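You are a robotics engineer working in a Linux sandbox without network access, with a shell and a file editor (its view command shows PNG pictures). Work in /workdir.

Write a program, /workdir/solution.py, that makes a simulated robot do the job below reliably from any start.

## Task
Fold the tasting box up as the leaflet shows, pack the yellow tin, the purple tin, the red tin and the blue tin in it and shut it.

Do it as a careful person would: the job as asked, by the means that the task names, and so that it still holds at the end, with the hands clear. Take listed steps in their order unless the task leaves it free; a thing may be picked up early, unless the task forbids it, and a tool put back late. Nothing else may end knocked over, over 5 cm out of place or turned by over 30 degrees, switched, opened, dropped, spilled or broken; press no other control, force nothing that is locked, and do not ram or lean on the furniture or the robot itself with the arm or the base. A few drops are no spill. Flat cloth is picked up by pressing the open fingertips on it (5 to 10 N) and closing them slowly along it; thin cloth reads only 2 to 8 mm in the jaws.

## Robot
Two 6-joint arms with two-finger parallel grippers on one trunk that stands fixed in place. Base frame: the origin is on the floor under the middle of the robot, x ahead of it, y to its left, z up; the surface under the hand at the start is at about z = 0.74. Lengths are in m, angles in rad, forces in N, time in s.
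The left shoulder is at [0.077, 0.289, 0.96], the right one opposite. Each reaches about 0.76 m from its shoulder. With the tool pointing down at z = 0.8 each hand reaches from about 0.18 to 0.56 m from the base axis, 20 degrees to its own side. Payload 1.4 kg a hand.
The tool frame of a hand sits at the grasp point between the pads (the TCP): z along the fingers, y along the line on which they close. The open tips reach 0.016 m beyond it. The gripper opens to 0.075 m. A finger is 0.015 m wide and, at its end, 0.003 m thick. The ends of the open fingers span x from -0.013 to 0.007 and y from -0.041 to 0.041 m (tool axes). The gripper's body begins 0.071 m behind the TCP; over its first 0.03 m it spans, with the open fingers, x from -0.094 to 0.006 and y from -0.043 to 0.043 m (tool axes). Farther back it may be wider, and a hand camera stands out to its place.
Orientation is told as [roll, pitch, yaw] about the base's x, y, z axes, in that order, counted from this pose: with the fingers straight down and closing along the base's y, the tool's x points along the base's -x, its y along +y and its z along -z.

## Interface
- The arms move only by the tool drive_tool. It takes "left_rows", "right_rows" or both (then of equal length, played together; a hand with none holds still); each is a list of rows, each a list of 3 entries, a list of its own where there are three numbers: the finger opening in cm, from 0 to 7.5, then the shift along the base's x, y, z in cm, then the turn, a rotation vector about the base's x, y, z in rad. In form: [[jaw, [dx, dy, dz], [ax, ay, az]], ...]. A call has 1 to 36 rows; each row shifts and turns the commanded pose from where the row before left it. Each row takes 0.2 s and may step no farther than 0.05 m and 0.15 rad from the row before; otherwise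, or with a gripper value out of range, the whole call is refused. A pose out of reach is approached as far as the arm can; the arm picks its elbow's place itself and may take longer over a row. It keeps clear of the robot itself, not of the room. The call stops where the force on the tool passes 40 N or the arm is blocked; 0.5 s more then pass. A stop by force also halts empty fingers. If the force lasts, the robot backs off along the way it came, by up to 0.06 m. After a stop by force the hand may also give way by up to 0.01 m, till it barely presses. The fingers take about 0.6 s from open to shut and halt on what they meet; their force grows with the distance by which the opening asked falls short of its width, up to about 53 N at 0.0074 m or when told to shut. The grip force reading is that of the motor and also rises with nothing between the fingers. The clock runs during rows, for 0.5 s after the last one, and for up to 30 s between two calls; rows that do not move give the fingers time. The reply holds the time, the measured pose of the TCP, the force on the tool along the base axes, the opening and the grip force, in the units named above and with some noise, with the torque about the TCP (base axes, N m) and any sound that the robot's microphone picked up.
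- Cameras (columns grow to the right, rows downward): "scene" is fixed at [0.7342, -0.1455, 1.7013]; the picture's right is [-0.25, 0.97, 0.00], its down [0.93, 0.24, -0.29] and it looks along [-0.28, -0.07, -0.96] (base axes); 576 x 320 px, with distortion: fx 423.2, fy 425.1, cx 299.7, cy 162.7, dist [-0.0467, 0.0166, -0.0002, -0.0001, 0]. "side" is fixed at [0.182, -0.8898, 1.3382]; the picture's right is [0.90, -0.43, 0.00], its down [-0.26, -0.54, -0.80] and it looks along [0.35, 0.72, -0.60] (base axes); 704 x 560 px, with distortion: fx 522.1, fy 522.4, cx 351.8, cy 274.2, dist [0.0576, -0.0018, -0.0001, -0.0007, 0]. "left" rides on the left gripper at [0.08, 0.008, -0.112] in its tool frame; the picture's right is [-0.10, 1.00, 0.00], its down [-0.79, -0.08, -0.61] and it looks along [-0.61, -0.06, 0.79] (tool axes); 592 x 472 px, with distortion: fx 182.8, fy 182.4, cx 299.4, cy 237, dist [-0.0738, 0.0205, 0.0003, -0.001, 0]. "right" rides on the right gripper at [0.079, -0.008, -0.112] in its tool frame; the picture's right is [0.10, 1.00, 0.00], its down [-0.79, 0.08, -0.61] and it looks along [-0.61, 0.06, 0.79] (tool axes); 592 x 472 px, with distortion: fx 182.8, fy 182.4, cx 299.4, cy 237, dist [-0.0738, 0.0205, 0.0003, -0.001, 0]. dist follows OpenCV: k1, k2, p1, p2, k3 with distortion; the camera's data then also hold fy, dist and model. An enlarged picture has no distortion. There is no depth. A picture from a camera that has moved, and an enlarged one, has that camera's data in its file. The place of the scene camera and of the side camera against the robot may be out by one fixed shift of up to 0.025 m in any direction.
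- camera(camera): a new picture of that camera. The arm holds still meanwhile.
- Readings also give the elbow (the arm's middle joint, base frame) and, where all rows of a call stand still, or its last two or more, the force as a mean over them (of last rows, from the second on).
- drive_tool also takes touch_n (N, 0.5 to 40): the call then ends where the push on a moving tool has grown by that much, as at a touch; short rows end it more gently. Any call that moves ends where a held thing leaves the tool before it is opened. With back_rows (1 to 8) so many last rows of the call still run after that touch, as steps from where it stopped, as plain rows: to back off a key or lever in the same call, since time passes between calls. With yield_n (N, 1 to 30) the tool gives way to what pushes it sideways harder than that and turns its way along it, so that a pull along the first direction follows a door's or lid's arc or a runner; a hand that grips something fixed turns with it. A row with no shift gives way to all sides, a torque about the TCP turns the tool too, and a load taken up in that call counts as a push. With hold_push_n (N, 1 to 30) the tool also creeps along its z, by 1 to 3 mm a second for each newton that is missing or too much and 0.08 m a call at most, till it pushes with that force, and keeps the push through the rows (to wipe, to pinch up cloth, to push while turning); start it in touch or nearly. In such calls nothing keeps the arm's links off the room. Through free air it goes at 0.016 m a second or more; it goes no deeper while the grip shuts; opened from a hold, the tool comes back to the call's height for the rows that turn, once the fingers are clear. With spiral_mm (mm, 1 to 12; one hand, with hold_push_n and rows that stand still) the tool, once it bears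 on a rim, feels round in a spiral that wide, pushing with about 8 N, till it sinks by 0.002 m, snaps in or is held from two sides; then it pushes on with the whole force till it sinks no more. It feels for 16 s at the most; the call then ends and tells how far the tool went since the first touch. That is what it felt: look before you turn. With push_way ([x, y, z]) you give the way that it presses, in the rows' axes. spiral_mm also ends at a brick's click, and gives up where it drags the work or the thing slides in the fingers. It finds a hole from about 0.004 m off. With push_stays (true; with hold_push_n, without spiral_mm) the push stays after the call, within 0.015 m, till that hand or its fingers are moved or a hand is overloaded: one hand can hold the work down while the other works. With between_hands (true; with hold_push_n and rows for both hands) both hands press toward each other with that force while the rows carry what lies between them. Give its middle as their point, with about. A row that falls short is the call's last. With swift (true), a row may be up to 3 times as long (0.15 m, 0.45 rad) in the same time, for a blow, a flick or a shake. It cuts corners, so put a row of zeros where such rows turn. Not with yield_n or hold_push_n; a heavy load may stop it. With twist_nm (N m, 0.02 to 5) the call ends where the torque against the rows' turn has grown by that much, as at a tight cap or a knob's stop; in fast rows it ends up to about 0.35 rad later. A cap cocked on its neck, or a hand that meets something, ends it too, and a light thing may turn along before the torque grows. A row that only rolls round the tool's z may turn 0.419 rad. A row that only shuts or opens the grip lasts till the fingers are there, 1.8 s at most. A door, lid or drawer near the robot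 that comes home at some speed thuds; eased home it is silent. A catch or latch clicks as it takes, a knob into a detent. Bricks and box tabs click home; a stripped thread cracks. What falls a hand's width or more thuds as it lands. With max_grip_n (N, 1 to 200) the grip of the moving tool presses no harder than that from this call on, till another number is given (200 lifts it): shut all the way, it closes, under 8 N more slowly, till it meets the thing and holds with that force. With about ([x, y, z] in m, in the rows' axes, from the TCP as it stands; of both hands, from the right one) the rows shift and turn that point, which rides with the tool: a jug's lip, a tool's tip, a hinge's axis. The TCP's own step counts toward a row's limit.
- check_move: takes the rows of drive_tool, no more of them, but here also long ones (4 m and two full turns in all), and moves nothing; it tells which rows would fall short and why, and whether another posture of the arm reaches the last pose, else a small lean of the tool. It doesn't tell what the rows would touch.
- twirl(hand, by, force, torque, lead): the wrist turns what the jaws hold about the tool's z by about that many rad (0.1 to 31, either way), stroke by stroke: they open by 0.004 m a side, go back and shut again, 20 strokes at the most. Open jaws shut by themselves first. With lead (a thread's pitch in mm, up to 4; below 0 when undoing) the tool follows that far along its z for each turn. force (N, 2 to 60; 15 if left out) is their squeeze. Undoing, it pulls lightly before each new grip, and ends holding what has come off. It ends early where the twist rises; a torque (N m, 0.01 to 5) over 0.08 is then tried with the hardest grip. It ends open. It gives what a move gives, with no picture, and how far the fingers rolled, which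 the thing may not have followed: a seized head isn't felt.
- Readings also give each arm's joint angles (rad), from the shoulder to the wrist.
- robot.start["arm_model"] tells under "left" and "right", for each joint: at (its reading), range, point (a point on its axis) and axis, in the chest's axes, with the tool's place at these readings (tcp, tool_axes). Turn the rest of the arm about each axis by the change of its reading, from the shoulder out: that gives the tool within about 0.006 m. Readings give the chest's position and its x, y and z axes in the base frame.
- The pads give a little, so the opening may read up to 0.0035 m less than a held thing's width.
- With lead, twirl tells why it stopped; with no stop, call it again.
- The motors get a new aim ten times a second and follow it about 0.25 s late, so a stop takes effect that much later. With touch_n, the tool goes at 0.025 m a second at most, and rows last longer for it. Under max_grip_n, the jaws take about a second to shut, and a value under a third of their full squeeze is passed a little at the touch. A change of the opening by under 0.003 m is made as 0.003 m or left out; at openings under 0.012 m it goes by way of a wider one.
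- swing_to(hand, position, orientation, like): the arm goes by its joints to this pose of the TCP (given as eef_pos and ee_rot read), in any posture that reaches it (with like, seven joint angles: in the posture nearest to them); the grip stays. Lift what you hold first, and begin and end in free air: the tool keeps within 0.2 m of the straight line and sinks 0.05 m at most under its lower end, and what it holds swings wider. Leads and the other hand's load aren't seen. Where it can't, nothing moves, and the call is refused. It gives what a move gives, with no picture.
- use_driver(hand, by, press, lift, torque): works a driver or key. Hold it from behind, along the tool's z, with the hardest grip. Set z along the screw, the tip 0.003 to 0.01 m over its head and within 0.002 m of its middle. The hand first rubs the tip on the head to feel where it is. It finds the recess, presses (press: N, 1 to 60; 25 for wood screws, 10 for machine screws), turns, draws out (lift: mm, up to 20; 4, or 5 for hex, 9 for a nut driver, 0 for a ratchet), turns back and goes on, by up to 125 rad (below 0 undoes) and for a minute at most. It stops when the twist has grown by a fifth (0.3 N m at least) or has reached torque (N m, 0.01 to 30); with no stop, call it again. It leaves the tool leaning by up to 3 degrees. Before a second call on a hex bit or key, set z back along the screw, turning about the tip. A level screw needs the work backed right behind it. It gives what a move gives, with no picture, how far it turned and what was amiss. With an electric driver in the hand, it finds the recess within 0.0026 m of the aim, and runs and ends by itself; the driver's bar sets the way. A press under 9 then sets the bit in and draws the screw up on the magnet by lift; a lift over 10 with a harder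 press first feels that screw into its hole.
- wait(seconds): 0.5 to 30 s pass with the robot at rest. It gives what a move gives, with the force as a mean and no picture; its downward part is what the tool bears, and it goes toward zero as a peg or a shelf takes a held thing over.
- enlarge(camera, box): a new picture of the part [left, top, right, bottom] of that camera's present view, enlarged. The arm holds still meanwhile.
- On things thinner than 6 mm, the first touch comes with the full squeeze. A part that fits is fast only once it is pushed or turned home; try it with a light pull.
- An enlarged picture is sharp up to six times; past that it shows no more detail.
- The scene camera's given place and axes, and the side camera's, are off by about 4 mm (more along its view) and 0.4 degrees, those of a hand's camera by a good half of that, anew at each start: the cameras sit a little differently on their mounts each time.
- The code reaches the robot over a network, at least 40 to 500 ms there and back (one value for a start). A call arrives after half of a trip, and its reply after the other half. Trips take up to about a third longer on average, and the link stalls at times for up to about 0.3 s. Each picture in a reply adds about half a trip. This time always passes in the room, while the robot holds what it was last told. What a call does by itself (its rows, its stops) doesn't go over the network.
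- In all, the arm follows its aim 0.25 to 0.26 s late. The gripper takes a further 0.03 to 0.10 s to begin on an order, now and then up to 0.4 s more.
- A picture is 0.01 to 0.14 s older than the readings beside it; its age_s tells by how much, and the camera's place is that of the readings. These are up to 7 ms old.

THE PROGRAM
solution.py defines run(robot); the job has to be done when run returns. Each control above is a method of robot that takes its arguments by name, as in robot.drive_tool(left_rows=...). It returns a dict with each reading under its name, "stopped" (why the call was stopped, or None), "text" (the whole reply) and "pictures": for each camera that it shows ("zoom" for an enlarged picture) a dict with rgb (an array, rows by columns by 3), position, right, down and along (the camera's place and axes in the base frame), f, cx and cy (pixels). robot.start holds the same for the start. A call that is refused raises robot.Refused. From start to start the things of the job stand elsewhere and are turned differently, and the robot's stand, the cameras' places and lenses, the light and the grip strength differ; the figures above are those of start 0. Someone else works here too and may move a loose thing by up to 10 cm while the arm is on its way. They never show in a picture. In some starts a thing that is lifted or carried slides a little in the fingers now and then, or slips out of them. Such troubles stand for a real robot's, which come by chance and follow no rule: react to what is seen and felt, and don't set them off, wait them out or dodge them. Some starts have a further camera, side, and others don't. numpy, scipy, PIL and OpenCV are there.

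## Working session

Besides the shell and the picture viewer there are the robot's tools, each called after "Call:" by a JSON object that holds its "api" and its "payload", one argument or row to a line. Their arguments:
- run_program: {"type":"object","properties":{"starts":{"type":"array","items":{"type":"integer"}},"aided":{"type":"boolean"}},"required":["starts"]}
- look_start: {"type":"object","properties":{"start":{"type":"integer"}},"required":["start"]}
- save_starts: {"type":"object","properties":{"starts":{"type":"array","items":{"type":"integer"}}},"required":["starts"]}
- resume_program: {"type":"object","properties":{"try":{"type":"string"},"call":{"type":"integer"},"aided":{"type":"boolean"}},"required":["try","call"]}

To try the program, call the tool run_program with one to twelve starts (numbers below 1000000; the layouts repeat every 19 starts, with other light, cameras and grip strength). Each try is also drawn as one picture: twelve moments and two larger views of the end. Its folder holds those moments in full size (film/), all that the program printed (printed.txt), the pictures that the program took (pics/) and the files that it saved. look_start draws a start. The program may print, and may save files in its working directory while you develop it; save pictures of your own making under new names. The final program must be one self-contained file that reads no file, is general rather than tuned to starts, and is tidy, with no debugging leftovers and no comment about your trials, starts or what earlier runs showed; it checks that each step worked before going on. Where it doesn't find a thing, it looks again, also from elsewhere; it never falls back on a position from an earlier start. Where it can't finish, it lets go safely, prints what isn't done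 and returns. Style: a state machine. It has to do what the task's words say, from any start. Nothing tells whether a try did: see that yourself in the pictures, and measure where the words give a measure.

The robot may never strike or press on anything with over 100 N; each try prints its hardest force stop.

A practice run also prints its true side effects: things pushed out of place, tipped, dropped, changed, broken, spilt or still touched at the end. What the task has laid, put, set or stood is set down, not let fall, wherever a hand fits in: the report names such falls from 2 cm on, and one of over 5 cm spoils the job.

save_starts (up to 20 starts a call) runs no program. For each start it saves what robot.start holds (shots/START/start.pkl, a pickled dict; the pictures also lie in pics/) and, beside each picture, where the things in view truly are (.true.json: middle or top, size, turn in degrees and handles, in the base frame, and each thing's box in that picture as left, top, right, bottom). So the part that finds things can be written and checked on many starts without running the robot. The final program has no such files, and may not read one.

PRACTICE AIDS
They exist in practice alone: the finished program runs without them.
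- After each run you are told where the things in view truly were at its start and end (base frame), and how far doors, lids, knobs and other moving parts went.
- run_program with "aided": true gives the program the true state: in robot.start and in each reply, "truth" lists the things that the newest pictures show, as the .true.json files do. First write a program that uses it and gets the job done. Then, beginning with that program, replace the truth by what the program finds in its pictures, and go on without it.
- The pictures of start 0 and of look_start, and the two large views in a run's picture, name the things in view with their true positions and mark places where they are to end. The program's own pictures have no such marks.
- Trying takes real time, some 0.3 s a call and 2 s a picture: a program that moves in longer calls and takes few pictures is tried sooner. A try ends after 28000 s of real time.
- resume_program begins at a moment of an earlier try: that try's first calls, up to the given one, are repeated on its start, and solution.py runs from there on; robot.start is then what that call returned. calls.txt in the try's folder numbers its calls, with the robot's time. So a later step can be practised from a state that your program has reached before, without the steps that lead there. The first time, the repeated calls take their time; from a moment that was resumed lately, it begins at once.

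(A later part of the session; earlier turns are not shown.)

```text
start 126: the program ran to its end; ended at 784 s after 369 calls; force stops 0; side effects: none; picture: runs/091_start126/film.png
truly, at the start (base frame, m): tasting box middle [0.383, -0.058, 0.741], turned 157.0 degrees; tin middle [0.345, 0.318, 0.756], turned -159.0 degrees; tasting box inside top [0.383, -0.06, 0.743], turned 157.0 degrees; tin middle [0.384, 0.213, 0.756], turned 2.0 degrees; tin middle [0.61, 0.314, 0.756], turned -79.0 degrees; tin middle [0.518, 0.345, 0.756], turned -120.0 degrees; tasting box right side middle [0.285, -0.017, 0.741], turned to -0.0 degrees (shut 90.0, open 0.0); tasting box right back ear middle [0.244, -0.115, 0.741], turned to 0.0 degrees (shut 90.0, open 0.0); tasting box right front ear middle [0.326, 0.082, 0.741], turned to -0.0 degrees (shut 90.0, open 0.0); tasting box back wall middle [0.343, -0.157, 0.741], turned to -0.0 degrees (shut 90.0, open 0.0); tasting box front wall middle [0.424, 0.041, 0.741], turned to -0.0 degrees (shut 90.0, open 0.0); tasting box wall top middle [0.435, 0.067, 0.741], turned to -0.0 degrees (shut 90.0, open 0.0); tasting box inner wall middle [0.446, 0.093, 0.741], turned to -0.0 degrees (shut 90.0, open 0.0); tasting box right lid wing middle [0.214, -0.217, 0.741], turned to 0.0 degrees (shut 90.0, open 0.0); tasting box left side middle [0.482, -0.099, 0.741], turned to -0.0 degrees (shut 90.0, open 0.0); tasting box lid middle [0.304, -0.25, 0.741], turned to -0.0 degrees (shut 90.0, open 0.0)
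truly, at the end (base frame, m): tasting box middle [0.401, 0.09, 0.741], turned 172.0 degrees; tin middle [0.425, 0.052, 0.759], turned 153.0 degrees; tasting box inside top [0.401, 0.088, 0.743], turned 172.0 degrees; tin middle [0.364, 0.061, 0.759], turned -3.0 degrees; tin middle [0.439, 0.116, 0.759], turned -37.0 degrees; tin middle [0.374, 0.12, 0.759], turned 171.0 degrees; tasting box right front ear middle [0.361, 0.175, 0.767], turned to 89.6 degrees (shut 90.0, open 0.0); tasting box wall top middle [0.413, 0.168, 0.791], turned to 93.0 degrees (shut 90.0, open 0.0); tasting box front wall middle [0.413, 0.171, 0.767], turned to 89.4 degrees (shut 90.0, open 0.0); tasting box inner wall middle [0.412, 0.164, 0.766], turned to 86.1 degrees (shut 90.0, open 0.0); tasting box lid flap middle [0.411, 0.159, 0.764], turned to 84.8 degrees (shut 90.0, open 0.0); tasting box right side middle [0.32, 0.102, 0.767], turned to 89.8 degrees (shut 90.0, open 0.0); tasting box right lid wing middle [0.324, 0.097, 0.769], turned to 88.4 degrees (shut 90.0, open 0.0); tasting box left front ear middle [0.464, 0.16, 0.767], turned to 89.6 degrees (shut 90.0, open 0.0); tasting box lid middle [0.4, 0.083, 0.788], turned to 94.9 degrees (shut 90.0, open 0.0); tasting box right back ear middle [0.337, 0.02, 0.767], turned to 89.4 degrees (shut 90.0, open 0.0)
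truly, parts that move: tasting box right side turns from 90 (shut) to 0 (open) degrees: -0 at the start, -0 to 160.3 on the way, 89.8 at the end; tasting box right back ear turns from 90 (shut) to 0 (open) degrees: 0 at the start, -76.2 to 145.7 on the way, 89.4 at the end; tasting box right front ear turns from 90 (shut) to 0 (open) degrees: -0 at the start, -76.2 to 145.8 on the way, 89.6 at the end; tasting box back wall turns from 90 (shut) to 0 (open) degrees: -0 at the start, -0.2 to 90.5 on the way, 87.6 at the end; tasting box front wall turns from 90 (shut) to 0 (open) degrees: -0 at the start, -0 to 90.6 on the way, 89.4 at the end; tasting box wall top turns from 90 (shut) to 0 (open) degrees: -0 at the start, -0 to 97.3 on the way, 93 at the end; tasting box inner wall turns from 90 (shut) to 0 (open) degrees: -0 at the start, -0 to 109.5 on the way, 86.1 at the end; tasting box right lid wing turns from 90 (shut) to 0 (open) degrees: 0 at the start, 0 to 154.1 on the way, 88.4 at the end
The box is folded, packed and shut.

start 127: the program ran to its end; ended at 782 s after 359 calls; force stops 0; side effects: none; picture: runs/091_start127/film.png
truly, at the start (base frame, m): tasting box middle [0.296, -0.124, 0.741], turned -177.0 degrees; tin middle [0.479, 0.151, 0.756], turned 44.0 degrees; tasting box inside top [0.296, -0.125, 0.743], turned -177.0 degrees; tin middle [0.467, 0.27, 0.756], turned -44.0 degrees; tin middle [0.359, 0.287, 0.756], turned -19.0 degrees; tin middle [0.302, 0.142, 0.756], turned -169.0 degrees; tasting box front wall middle [0.291, -0.017, 0.741], turned to -0.0 degrees (shut 90.0, open 0.0); tasting box wall top middle [0.289, 0.011, 0.741], turned to -0.0 degrees (shut 90.0, open 0.0); tasting box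 right front ear middle [0.184, -0.022, 0.741], turned to -0.0 degrees (shut 90.0, open 0.0); tasting box inner wall middle [0.288, 0.039, 0.741], turned to 0.0 degrees (shut 90.0, open 0.0); tasting box right side middle [0.19, -0.129, 0.741], turned to -0.0 degrees (shut 90.0, open 0.0); tasting box left front ear middle [0.397, -0.011, 0.741], turned to -0.0 degrees (shut 90.0, open 0.0); tasting box left side middle [0.403, -0.118, 0.741], turned to -0.0 degrees (shut 90.0, open 0.0); tasting box back wall middle [0.302, -0.23, 0.741], turned to -0.0 degrees (shut 90.0, open 0.0); tasting box right back ear middle [0.196, -0.235, 0.741], turned to 0.0 degrees (shut 90.0, open 0.0); tasting box left back ear middle [0.408, -0.224, 0.741], turned to 0.0 degrees (shut 90.0, open 0.0)
truly, at the end (base frame, m): tasting box middle [0.4, 0.082, 0.741], turned 173.0 degrees; tin middle [0.429, 0.05, 0.759], turned -2.0 degrees; tasting box inside top [0.4, 0.081, 0.743], turned 173.0 degrees; tin middle [0.367, 0.055, 0.759], turned -21.0 degrees; tin middle [0.434, 0.108, 0.759], turned -137.0 degrees; tin middle [0.371, 0.114, 0.759], turned 178.0 degrees; tasting box wall top middle [0.409, 0.16, 0.791], turned to 93.0 degrees (shut 90.0, open 0.0); tasting box front wall middle [0.409, 0.164, 0.767], turned to 89.4 degrees (shut 90.0, open 0.0); tasting box inner wall middle [0.409, 0.157, 0.766], turned to 86.2 degrees (shut 90.0, open 0.0); tasting box lid flap middle [0.408, 0.152, 0.764], turned to 84.8 degrees (shut 90.0, open 0.0); tasting box right side middle [0.319, 0.092, 0.767], turned to 89.8 degrees (shut 90.0, open 0.0); tasting box right lid wing middle [0.322, 0.087, 0.769], turned to 88.5 degrees (shut 90.0, open 0.0); tasting box left front ear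 middle [0.461, 0.154, 0.767], turned to 89.6 degrees (shut 90.0, open 0.0); tasting box lid middle [0.399, 0.075, 0.788], turned to 94.9 degrees (shut 90.0, open 0.0); tasting box right back ear middle [0.337, 0.011, 0.767], turned to 89.4 degrees (shut 90.0, open 0.0); tasting box left lid wing middle [0.476, 0.069, 0.769], turned to 88.8 degrees (shut 90.0, open 0.0)
truly, parts that move: tasting box front wall turns from 90 (shut) to 0 (open) degrees: -0 at the start, -0 to 90.6 on the way, 89.4 at the end; tasting box wall top turns from 90 (shut) to 0 (open) degrees: -0 at the start, -0 to 97.5 on the way, 93 at the end; tasting box right front ear turns from 90 (shut) to 0 (open) degrees: -0 at the start, -73.5 to 146.5 on the way, 89.6 at the end; tasting box inner wall turns from 90 (shut) to 0 (open) degrees: 0 at the start, 0 to 110.1 on the way, 86.2 at the end; tasting box right side turns from 90 (shut) to 0 (open) degrees: -0 at the start, -0 to 159.5 on the way, 89.8 at the end; tasting box left front ear turns from 90 (shut) to 0 (open) degrees: -0 at the start, -54.6 to 146 on the way, 89.6 at the end; tasting box left side turns from 90 (shut) to 0 (open) degrees: -0 at the start, -0 to 154.9 on the way, 89.8 at the end; tasting box back wall turns from 90 (shut) to 0 (open) degrees: -0 at the start, -0.2 to 90.5 on the way, 87.6 at the end
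The box is folded, packed and shut.

start 128: the program ran to its end; ended at 851 s after 394 calls; force stops 0; side effects: none; picture: runs/091_start128/film.png
truly, at the start (base frame, m): tasting box middle [0.311, -0.061, 0.741], turned 169.0 degrees; tin middle [0.237, 0.182, 0.756], turned 109.0 degrees; tasting box inside top [0.311, -0.063, 0.743], turned 169.0 degrees; tin middle [0.338, 0.193, 0.756], turned 121.0 degrees; tin middle [0.447, 0.299, 0.756], turned 118.0 degrees; tin middle [0.488, 0.197, 0.756], turned 111.0 degrees; tasting box right side middle [0.206, -0.04, 0.741], turned to -0.0 degrees (shut 90.0, open 0.0); tasting box front wall middle [0.332, 0.043, 0.741], turned to -0.0 degrees (shut 90.0, open 0.0); tasting box right front ear middle [0.228, 0.065, 0.741], turned to -0.0 degrees (shut 90.0, open 0.0); tasting box wall top middle [0.338, 0.071, 0.741], turned to -0.0 degrees (shut 90.0, open 0.0); tasting box back wall middle [0.29, -0.166, 0.741], turned to -0.0 degrees (shut 90.0, open 0.0); tasting box right back ear middle [0.186, -0.145, 0.741], turned to 0.0 degrees (shut 90.0, open 0.0); tasting box inner wall middle [0.343, 0.099, 0.741], turned to 0.0 degrees (shut 90.0, open 0.0); tasting box left side middle [0.416, -0.082, 0.741], turned to -0.0 degrees (shut 90.0, open 0.0); tasting box left front ear middle [0.437, 0.023, 0.741], turned to -0.0 degrees (shut 90.0, open 0.0); tasting box left back ear middle [0.395, -0.186, 0.741], turned to 0.0 degrees (shut 90.0, open 0.0)
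truly, at the end (base frame, m): tasting box middle [0.399, 0.099, 0.741], turned 172.0 degrees; tin middle [0.421, 0.064, 0.759], turned -17.0 degrees; tasting box inside top [0.399, 0.097, 0.743], turned 172.0 degrees; tin middle [0.364, 0.074, 0.759], turned 150.0 degrees; tin middle [0.433, 0.124, 0.759], turned -3.0 degrees; tin middle [0.371, 0.134, 0.759], turned 66.0 degrees; tasting box right front ear middle [0.358, 0.184, 0.767], turned to 89.6 degrees (shut 90.0, open 0.0); tasting box wall top middle [0.41, 0.177, 0.791], turned to 92.7 degrees (shut 90.0, open 0.0); tasting box front wall middle [0.41, 0.18, 0.767], turned to 89.4 degrees (shut 90.0, open 0.0); tasting box inner wall middle [0.409, 0.173, 0.767], turned to 86.5 degrees (shut 90.0, open 0.0); tasting box lid flap middle [0.409, 0.169, 0.764], turned to 84.8 degrees (shut 90.0, open 0.0); tasting box right side middle [0.318, 0.11, 0.767], turned to 89.8 degrees (shut 90.0, open 0.0); tasting box right lid wing middle [0.322, 0.105, 0.769], turned to 88.7 degrees (shut 90.0, open 0.0); tasting box lid middle [0.398, 0.092, 0.788], turned to 94.9 degrees (shut 90.0, open 0.0); tasting box left front ear middle [0.462, 0.17, 0.767], turned to 89.6 degrees (shut 90.0, open 0.0); tasting box right back ear middle [0.335, 0.029, 0.767], turned to 89.4 degrees (shut 90.0, open 0.0)
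truly, parts that move: tasting box right side turns from 90 (shut) to 0 (open) degrees: -0 at the start, -0 to 154.7 on the way, 89.8 at the end; tasting box front wall turns from 90 (shut) to 0 (open) degrees: -0 at the start, -0.1 to 90.6 on the way, 89.4 at the end; tasting box right front ear turns from 90 (shut) to 0 (open) degrees: -0 at the start, -56.5 to 146.1 on the way, 89.6 at the end; tasting box wall top turns from 90 (shut) to 0 (open) degrees: -0 at the start, -0 to 97.2 on the way, 92.7 at the end; tasting box back wall turns from 90 (shut) to 0 (open) degrees: -0 at the start, -0.5 to 90.5 on the way, 87.6 at the end; tasting box right back ear turns from 90 (shut) to 0 (open) degrees: 0 at the start, -56.5 to 146.4 on the way, 89.4 at the end; tasting box inner wall turns from 90 (shut) to 0 (open) degrees: 0 at the start, -0.2 to 109.7 on the way, 86.5 at the end; tasting box left side turns from 90 (shut) to 0 (open) degrees: -0 at the start, -0 to 157.1 on the way, 89.8 at the end
The box is folded, packed and shut.

start 129: the program ran to its end; ended at 907 s after 398 calls; force stops 0; side effects: none; picture: runs/091_start129/film.png
truly, at the start (base frame, m): tasting box middle [0.317, -0.237, 0.741], turned 170.0 degrees; tin middle [0.324, 0.054, 0.756], turned -176.0 degrees; tasting box inside top [0.317, -0.239, 0.743], turned 170.0 degrees; tin middle [0.405, 0.106, 0.756], turned -78.0 degrees; tin middle [0.423, 0.217, 0.756], turned 167.0 degrees; tin middle [0.442, -0.003, 0.756], turned 29.0 degrees; tasting box front wall middle [0.335, -0.132, 0.741], turned to -0.0 degrees (shut 90.0, open 0.0); tasting box left side middle [0.422, -0.255, 0.741], turned to -0.0 degrees (shut 90.0, open 0.0); tasting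 box wall top middle [0.34, -0.104, 0.741], turned to -0.0 degrees (shut 90.0, open 0.0); tasting box right side middle [0.212, -0.22, 0.741], turned to -0.0 degrees (shut 90.0, open 0.0); tasting box left front ear middle [0.44, -0.149, 0.741], turned to -0.0 degrees (shut 90.0, open 0.0); tasting box back wall middle [0.299, -0.343, 0.741], turned to -0.0 degrees (shut 90.0, open 0.0); tasting box inner wall middle [0.344, -0.076, 0.741], turned to 0.0 degrees (shut 90.0, open 0.0); tasting box right front ear middle [0.23, -0.114, 0.741], turned to -0.0 degrees (shut 90.0, open 0.0); tasting box left back ear middle [0.405, -0.36, 0.741], turned to 0.0 degrees (shut 90.0, open 0.0); tasting box right back ear middle [0.195, -0.324, 0.741], turned to 0.0 degrees (shut 90.0, open 0.0)
truly, at the end (base frame, m): tasting box middle [0.386, 0.092, 0.741], turned 173.0 degrees; tin middle [0.416, 0.055, 0.759], turned -131.0 degrees; tasting box inside top [0.385, 0.09, 0.743], turned 173.0 degrees; tin middle [0.351, 0.066, 0.759], turned -20.0 degrees; tin middle [0.421, 0.117, 0.759], turned 48.0 degrees; tin middle [0.359, 0.122, 0.759], turned 11.0 degrees; tasting box right front ear middle [0.343, 0.176, 0.767], turned to 89.6 degrees (shut 90.0, open 0.0); tasting box wall top middle [0.395, 0.17, 0.791], turned to 93.0 degrees (shut 90.0, open 0.0); tasting box front wall middle [0.395, 0.173, 0.767], turned to 89.4 degrees (shut 90.0, open 0.0); tasting box inner wall middle [0.394, 0.166, 0.766], turned to 86.2 degrees (shut 90.0, open 0.0); tasting box lid flap middle [0.394, 0.162, 0.764], turned to 84.8 degrees (shut 90.0, open 0.0); tasting box right side middle [0.305, 0.102, 0.767], turned to 89.8 degrees (shut 90.0, open 0.0); tasting box right lid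 wing middle [0.308, 0.097, 0.769], turned to 88.6 degrees (shut 90.0, open 0.0); tasting box left front ear middle [0.447, 0.164, 0.767], turned to 89.6 degrees (shut 90.0, open 0.0); tasting box lid middle [0.385, 0.085, 0.788], turned to 94.9 degrees (shut 90.0, open 0.0); tasting box right back ear middle [0.323, 0.02, 0.767], turned to 89.4 degrees (shut 90.0, open 0.0)
truly, parts that move: tasting box front wall turns from 90 (shut) to 0 (open) degrees: -0 at the start, -0.1 to 90.6 on the way, 89.4 at the end; tasting box left side turns from 90 (shut) to 0 (open) degrees: -0 at the start, -0 to 147.6 on the way, 89.8 at the end; tasting box wall top turns from 90 (shut) to 0 (open) degrees: -0 at the start, -0.1 to 98 on the way, 93 at the end; tasting box right side turns from 90 (shut) to 0 (open) degrees: -0 at the start, -0 to 159.5 on the way, 89.8 at the end; tasting box left front ear turns from 90 (shut) to 0 (open) degrees: -0 at the start, -27.4 to 142.8 on the way, 89.6 at the end; tasting box back wall turns from 90 (shut) to 0 (open) degrees: -0 at the start, -0.1 to 90.5 on the way, 87.6 at the end; tasting box inner wall turns from 90 (shut) to 0 (open) degrees: 0 at the start, -0.1 to 109.2 on the way, 86.2 at the end; tasting box right front ear turns from 90 (shut) to 0 (open) degrees: -0 at the start, -73.6 to 146 on the way, 89.6 at the end
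The box is folded, packed and shut.

start 130: the program ran to its end; ended at 1035 s after 443 calls; force stops 0; side effects: none; picture: runs/091_start130/film.png
truly, at the start (base frame, m): tasting box middle [0.265, 0.007, 0.741], turned -165.0 degrees; tin middle [0.43, 0.084, 0.756], turned -1.0 degrees; tasting box inside top [0.266, 0.006, 0.743], turned -165.0 degrees; tin middle [0.203, 0.244, 0.756], turned -67.0 degrees; tin middle [0.445, 0.335, 0.756], turned 142.0 degrees; tin middle [0.411, 0.244, 0.756], turned -55.0 degrees; tasting box front wall middle [0.237, 0.11, 0.741], turned to -0.0 degrees (shut 90.0, open 0.0); tasting box left side middle [0.368, 0.035, 0.741], turned to -0.0 degrees (shut 90.0, open 0.0); tasting box wall top middle [0.23, 0.138, 0.741], turned to -0.0 degrees (shut 90.0, open 0.0); tasting box right side middle [0.163, -0.021, 0.741], turned to -0.0 degrees (shut 90.0, open 0.0); tasting box back wall middle [0.294, -0.096, 0.741], turned to -0.0 degrees (shut 90.0, open 0.0); tasting box left front ear middle [0.34, 0.139, 0.741], turned to -0.0 degrees (shut 90.0, open 0.0); tasting box inner wall middle [0.222, 0.165, 0.741], turned to 0.0 degrees (shut 90.0, open 0.0); tasting box right front ear middle [0.134, 0.083, 0.741], turned to -0.0 degrees (shut 90.0, open 0.0); tasting box left back ear middle [0.396, -0.067, 0.741], turned to 0.0 degrees (shut 90.0, open 0.0); tasting box right back ear middle [0.191, -0.123, 0.741], turned to 0.0 degrees (shut 90.0, open 0.0)
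truly, at the end (base frame, m): tasting box middle [0.393, 0.093, 0.741], turned 173.0 degrees; tin middle [0.421, 0.058, 0.759], turned -17.0 degrees; tasting box inside top [0.393, 0.091, 0.743], turned 173.0 degrees; tin middle [0.354, 0.066, 0.759], turned -84.0 degrees; tin middle [0.427, 0.117, 0.759], turned 12.0 degrees; tin middle [0.363, 0.129, 0.759], turned -113.0 degrees; tasting box wall top middle [0.403, 0.171, 0.791], turned to 92.7 degrees (shut 90.0, open 0.0); tasting box front wall middle [0.404, 0.174, 0.767], turned to 89.4 degrees (shut 90.0, open 0.0); tasting box inner wall middle [0.403, 0.167, 0.767], turned to 86.4 degrees (shut 90.0, open 0.0); tasting box lid flap middle [0.402, 0.163, 0.764], turned to 84.8 degrees (shut 90.0, open 0.0); tasting box right side middle [0.313, 0.104, 0.767], turned to 89.8 degrees (shut 90.0, open 0.0); tasting box right lid wing middle [0.316, 0.098, 0.769], turned to 89.2 degrees (shut 90.0, open 0.0); tasting box lid middle [0.393, 0.086, 0.788], turned to 94.8 degrees (shut 90.0, open 0.0); tasting box left front ear middle [0.455, 0.164, 0.767], turned to 89.6 degrees (shut 90.0, open 0.0); tasting box right back ear middle [0.33, 0.022, 0.767], turned to 89.4 degrees (shut 90.0, open 0.0); tasting box left lid wing middle [0.469, 0.079, 0.769], turned to 90.5 degrees (shut 90.0, open 0.0)
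truly, parts that move: tasting box front wall turns from 90 (shut) to 0 (open) degrees: -0 at the start, -0.1 to 90.6 on the way, 89.4 at the end; tasting box left side turns from 90 (shut) to 0 (open) degrees: -0 at the start, -0 to 154 on the way, 89.9 at the end; tasting box wall top turns from 90 (shut) to 0 (open) degrees: -0 at the start, -0 to 97.4 on the way, 92.7 at the end; tasting box right side turns from 90 (shut) to 0 (open) degrees: -0 at the start, -0 to 159.6 on the way, 89.8 at the end; tasting box back wall turns from 90 (shut) to 0 (open) degrees: -0 at the start, -0.2 to 90.5 on the way, 87.6 at the end; tasting box left front ear turns from 90 (shut) to 0 (open) degrees: -0 at the start, -52 to 146.1 on the way, 89.6 at the end; tasting box inner wall turns from 90 (shut) to 0 (open) degrees: 0 at the start, -0.1 to 110.1 on the way, 86.4 at the end; tasting box right front ear turns from 90 (shut) to 0 (open) degrees: -0 at the start, -74.2 to 146.1 on the way, 89.6 at the end
The box is folded, packed and shut.

start 131: the program ran to its end; ended at 806 s after 377 calls; force stops 0; side effects: none; picture: runs/091_start131/film.png
truly, at the start (base frame, m): tasting box middle [0.492, -0.184, 0.741], turned 142.0 degrees; tin middle [0.415, 0.279, 0.756], turned -156.0 degrees; tasting box inside top [0.491, -0.185, 0.743], turned 142.0 degrees; tin middle [0.391, 0.05, 0.756], turned 122.0 degrees; tin middle [0.49, 0.13, 0.756], turned 127.0 degrees; tin middle [0.596, 0.098, 0.756], turned 50.0 degrees; tasting box right back ear middle [0.342, -0.203, 0.741], turned to 0.0 degrees (shut 90.0, open 0.0); tasting box right side middle [0.407, -0.118, 0.741], turned to -0.0 degrees (shut 90.0, open 0.0); tasting box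 right lid wing middle [0.286, -0.292, 0.741], turned to 0.0 degrees (shut 90.0, open 0.0); tasting box back wall middle [0.426, -0.268, 0.741], turned to -0.0 degrees (shut 90.0, open 0.0); tasting box right front ear middle [0.473, -0.033, 0.741], turned to -0.0 degrees (shut 90.0, open 0.0); tasting box lid middle [0.364, -0.348, 0.741], turned to 0.0 degrees (shut 90.0, open 0.0); tasting box front wall middle [0.557, -0.099, 0.741], turned to -0.0 degrees (shut 90.0, open 0.0); tasting box wall top middle [0.574, -0.077, 0.741], turned to -0.0 degrees (shut 90.0, open 0.0); tasting box left back ear middle [0.511, -0.333, 0.741], turned to 0.0 degrees (shut 90.0, open 0.0); tasting box left side middle [0.576, -0.249, 0.741], turned to -0.0 degrees (shut 90.0, open 0.0)
truly, at the end (base frame, m): tasting box middle [0.405, 0.072, 0.741], turned 172.0 degrees; tin middle [0.432, 0.035, 0.759], turned 165.0 degrees; tasting box inside top [0.404, 0.071, 0.743], turned 172.0 degrees; tin middle [0.371, 0.042, 0.759], turned 163.0 degrees; tin middle [0.441, 0.094, 0.759], turned -167.0 degrees; tin middle [0.377, 0.103, 0.759], turned -32.0 degrees; tasting box right front ear middle [0.364, 0.157, 0.767], turned to 89.6 degrees (shut 90.0, open 0.0); tasting box wall top middle [0.416, 0.15, 0.791], turned to 93.2 degrees (shut 90.0, open 0.0); tasting box front wall middle [0.416, 0.153, 0.767], turned to 89.4 degrees (shut 90.0, open 0.0); tasting box inner wall middle [0.415, 0.146, 0.766], turned to 86.0 degrees (shut 90.0, open 0.0); tasting box lid flap middle [0.414, 0.142, 0.764], turned to 84.8 degrees (shut 90.0, open 0.0); tasting box right side middle [0.324, 0.084, 0.767], turned to 89.8 degrees (shut 90.0, open 0.0); tasting box right lid wing middle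 [0.327, 0.079, 0.769], turned to 88.0 degrees (shut 90.0, open 0.0); tasting box left front ear middle [0.467, 0.143, 0.767], turned to 89.6 degrees (shut 90.0, open 0.0); tasting box lid middle [0.404, 0.065, 0.788], turned to 94.9 degrees (shut 90.0, open 0.0); tasting box right back ear middle [0.34, 0.002, 0.767], turned to 89.4 degrees (shut 90.0, open 0.0)
truly, parts that move: tasting box right back ear turns from 90 (shut) to 0 (open) degrees: 0 at the start, -76.2 to 146.6 on the way, 89.4 at the end; tasting box right side turns from 90 (shut) to 0 (open) degrees: -0 at the start, -0 to 160.3 on the way, 89.8 at the end; tasting box right lid wing turns from 90 (shut) to 0 (open) degrees: 0 at the start, 0 to 154.2 on the way, 88 at the end; tasting box back wall turns from 90 (shut) to 0 (open) degrees: -0 at the start, -0 to 90.5 on the way, 87.6 at the end; tasting box right front ear turns from 90 (shut) to 0 (open) degrees: -0 at the start, -76.2 to 146.3 on the way, 89.6 at the end; tasting box lid turns from 90 (shut) to 0 (open) degrees: 0 at the start, 0 to 94.9 on the way, 94.9 at the end; tasting box front wall turns from 90 (shut) to 0 (open) degrees: -0 at the start, -0.1 to 90.6 on the way, 89.4 at the end; tasting box wall top turns from 90 (shut) to 0 (open) degrees: -0 at the start, -0.1 to 97.1 on the way, 93.2 at the end
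The box is folded, packed and shut.
```

View /workdir/runs/091_start120/film.png

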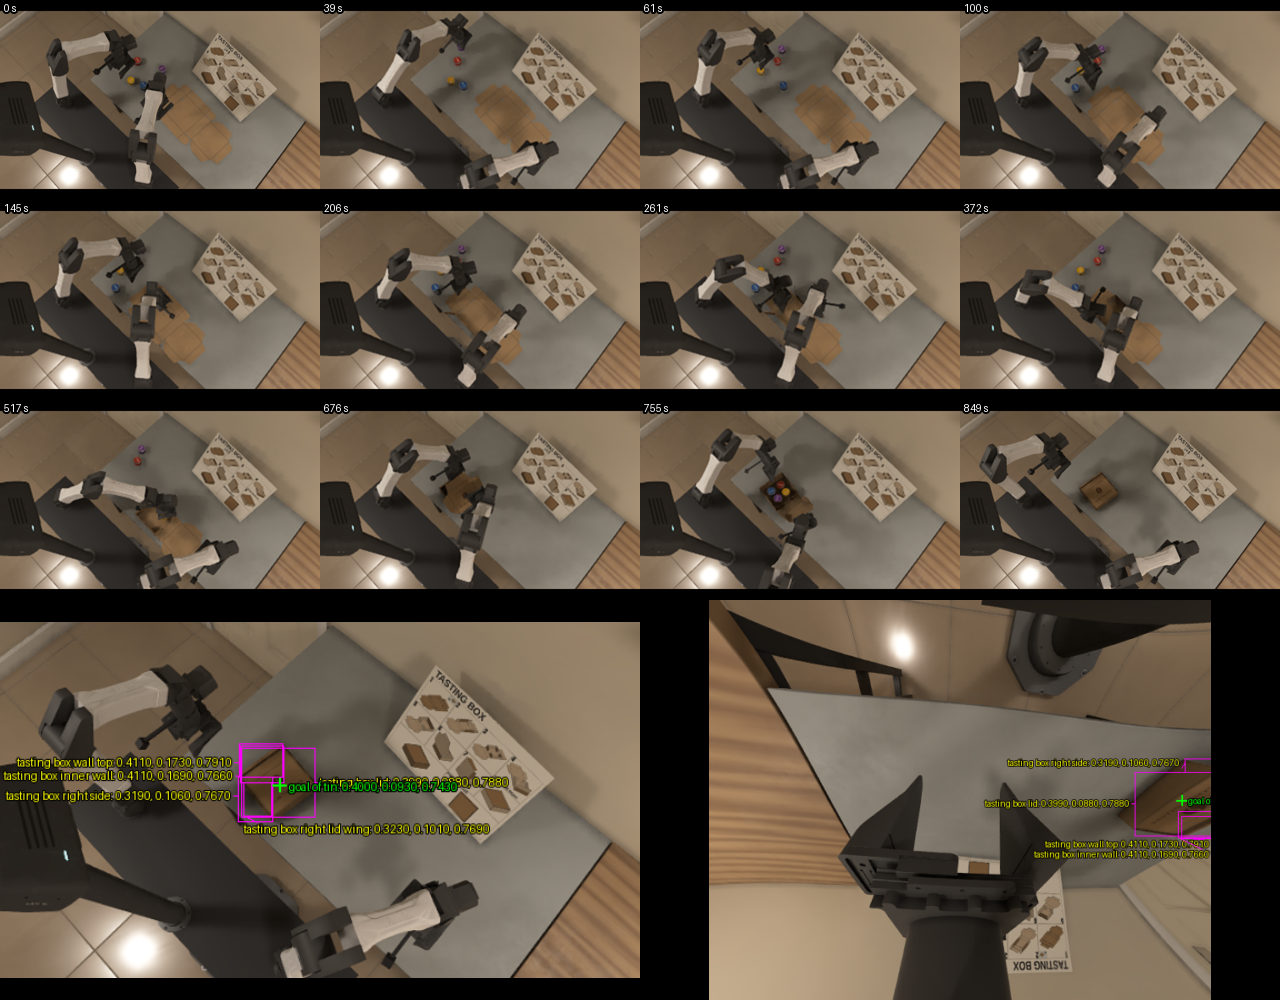

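```bash
cd /workdir && ls runs/091_start121 runs/091_start121/film; ls runs/091_start121/pics | grep -c png; ls runs/091_start121/pics | grep png | tail -42 | tr '\n' ' '
```

```text
runs/091_start121:
calls.txt
film
film.png
pics
printed.txt
solution.py

runs/091_start121/film:
00_0s.png
01_37s.png
02_78s.png
03_106s.png
04_152s.png
05_224s.png
06_321s.png
07_452s.png
08_540s.png
09_632s.png
10_747s.png
11_845s.png
129
331_left.png 333_left.png 338_zoom.png 339_left.png 342_left.png 344_left.png 348_zoom.png 349_left.png 353_left.png 355_left.png 358_left.png 362_zoom.png 363_left.png 366_left.png 368_zoom.png 369_left.png 371_zoom.png 372_left.png 379_zoom.png 380_right.png 382_zoom.png 383_right.png 391_zoom.png 392_right.png 400_zoom.png 401_right.png 403_zoom.png 404_right.png 411_zoom.png 412_right.png 414_zoom.png 415_right.png 421_zoom.png 422_right.png 426_zoom.png 427_right.png 432_zoom.png 433_right.png 455_zoom.png 456_left.png 470_zoom.png 471_left.png 
```

```bash
cd /workdir; ls runs | tail -15; ls runs/091_start121; ls runs/091_start121/pics | tail -30; cmp solution.py dev/keep/final_b.py && echo same; grep -c "held thing left" runs/091_*/calls.txt
```

```text
090_start65
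090_start66
090_start67
091_start120
091_start121
091_start122
091_start123
091_start124
091_start125
091_start126
091_start127
091_start128
091_start129
091_start130
091_start131
calls.txt
film
film.png
pics
printed.txt
solution.py
404_right.json
404_right.png
411_zoom.json
411_zoom.png
412_right.json
412_right.png
414_zoom.json
414_zoom.png
415_right.json
415_right.png
421_zoom.json
421_zoom.png
422_right.json
422_right.png
426_zoom.json
426_zoom.png
427_right.json
427_right.png
432_zoom.json
432_zoom.png
433_right.json
433_right.png
455_zoom.json
455_zoom.png
456_left.json
456_left.png
470_zoom.json
470_zoom.png
471_left.json
471_left.png
same
runs/091_start120/calls.txt:0
runs/091_start121/calls.txt:0
runs/091_start122/calls.txt:0
runs/091_start123/calls.txt:0
runs/091_start124/calls.txt:0
runs/091_start125/calls.txt:0
runs/091_start126/calls.txt:0
runs/091_start127/calls.txt:0
runs/091_start128/calls.txt:0
runs/091_start129/calls.txt:0
runs/091_start130/calls.txt:0
runs/091_start131/calls.txt:0
```

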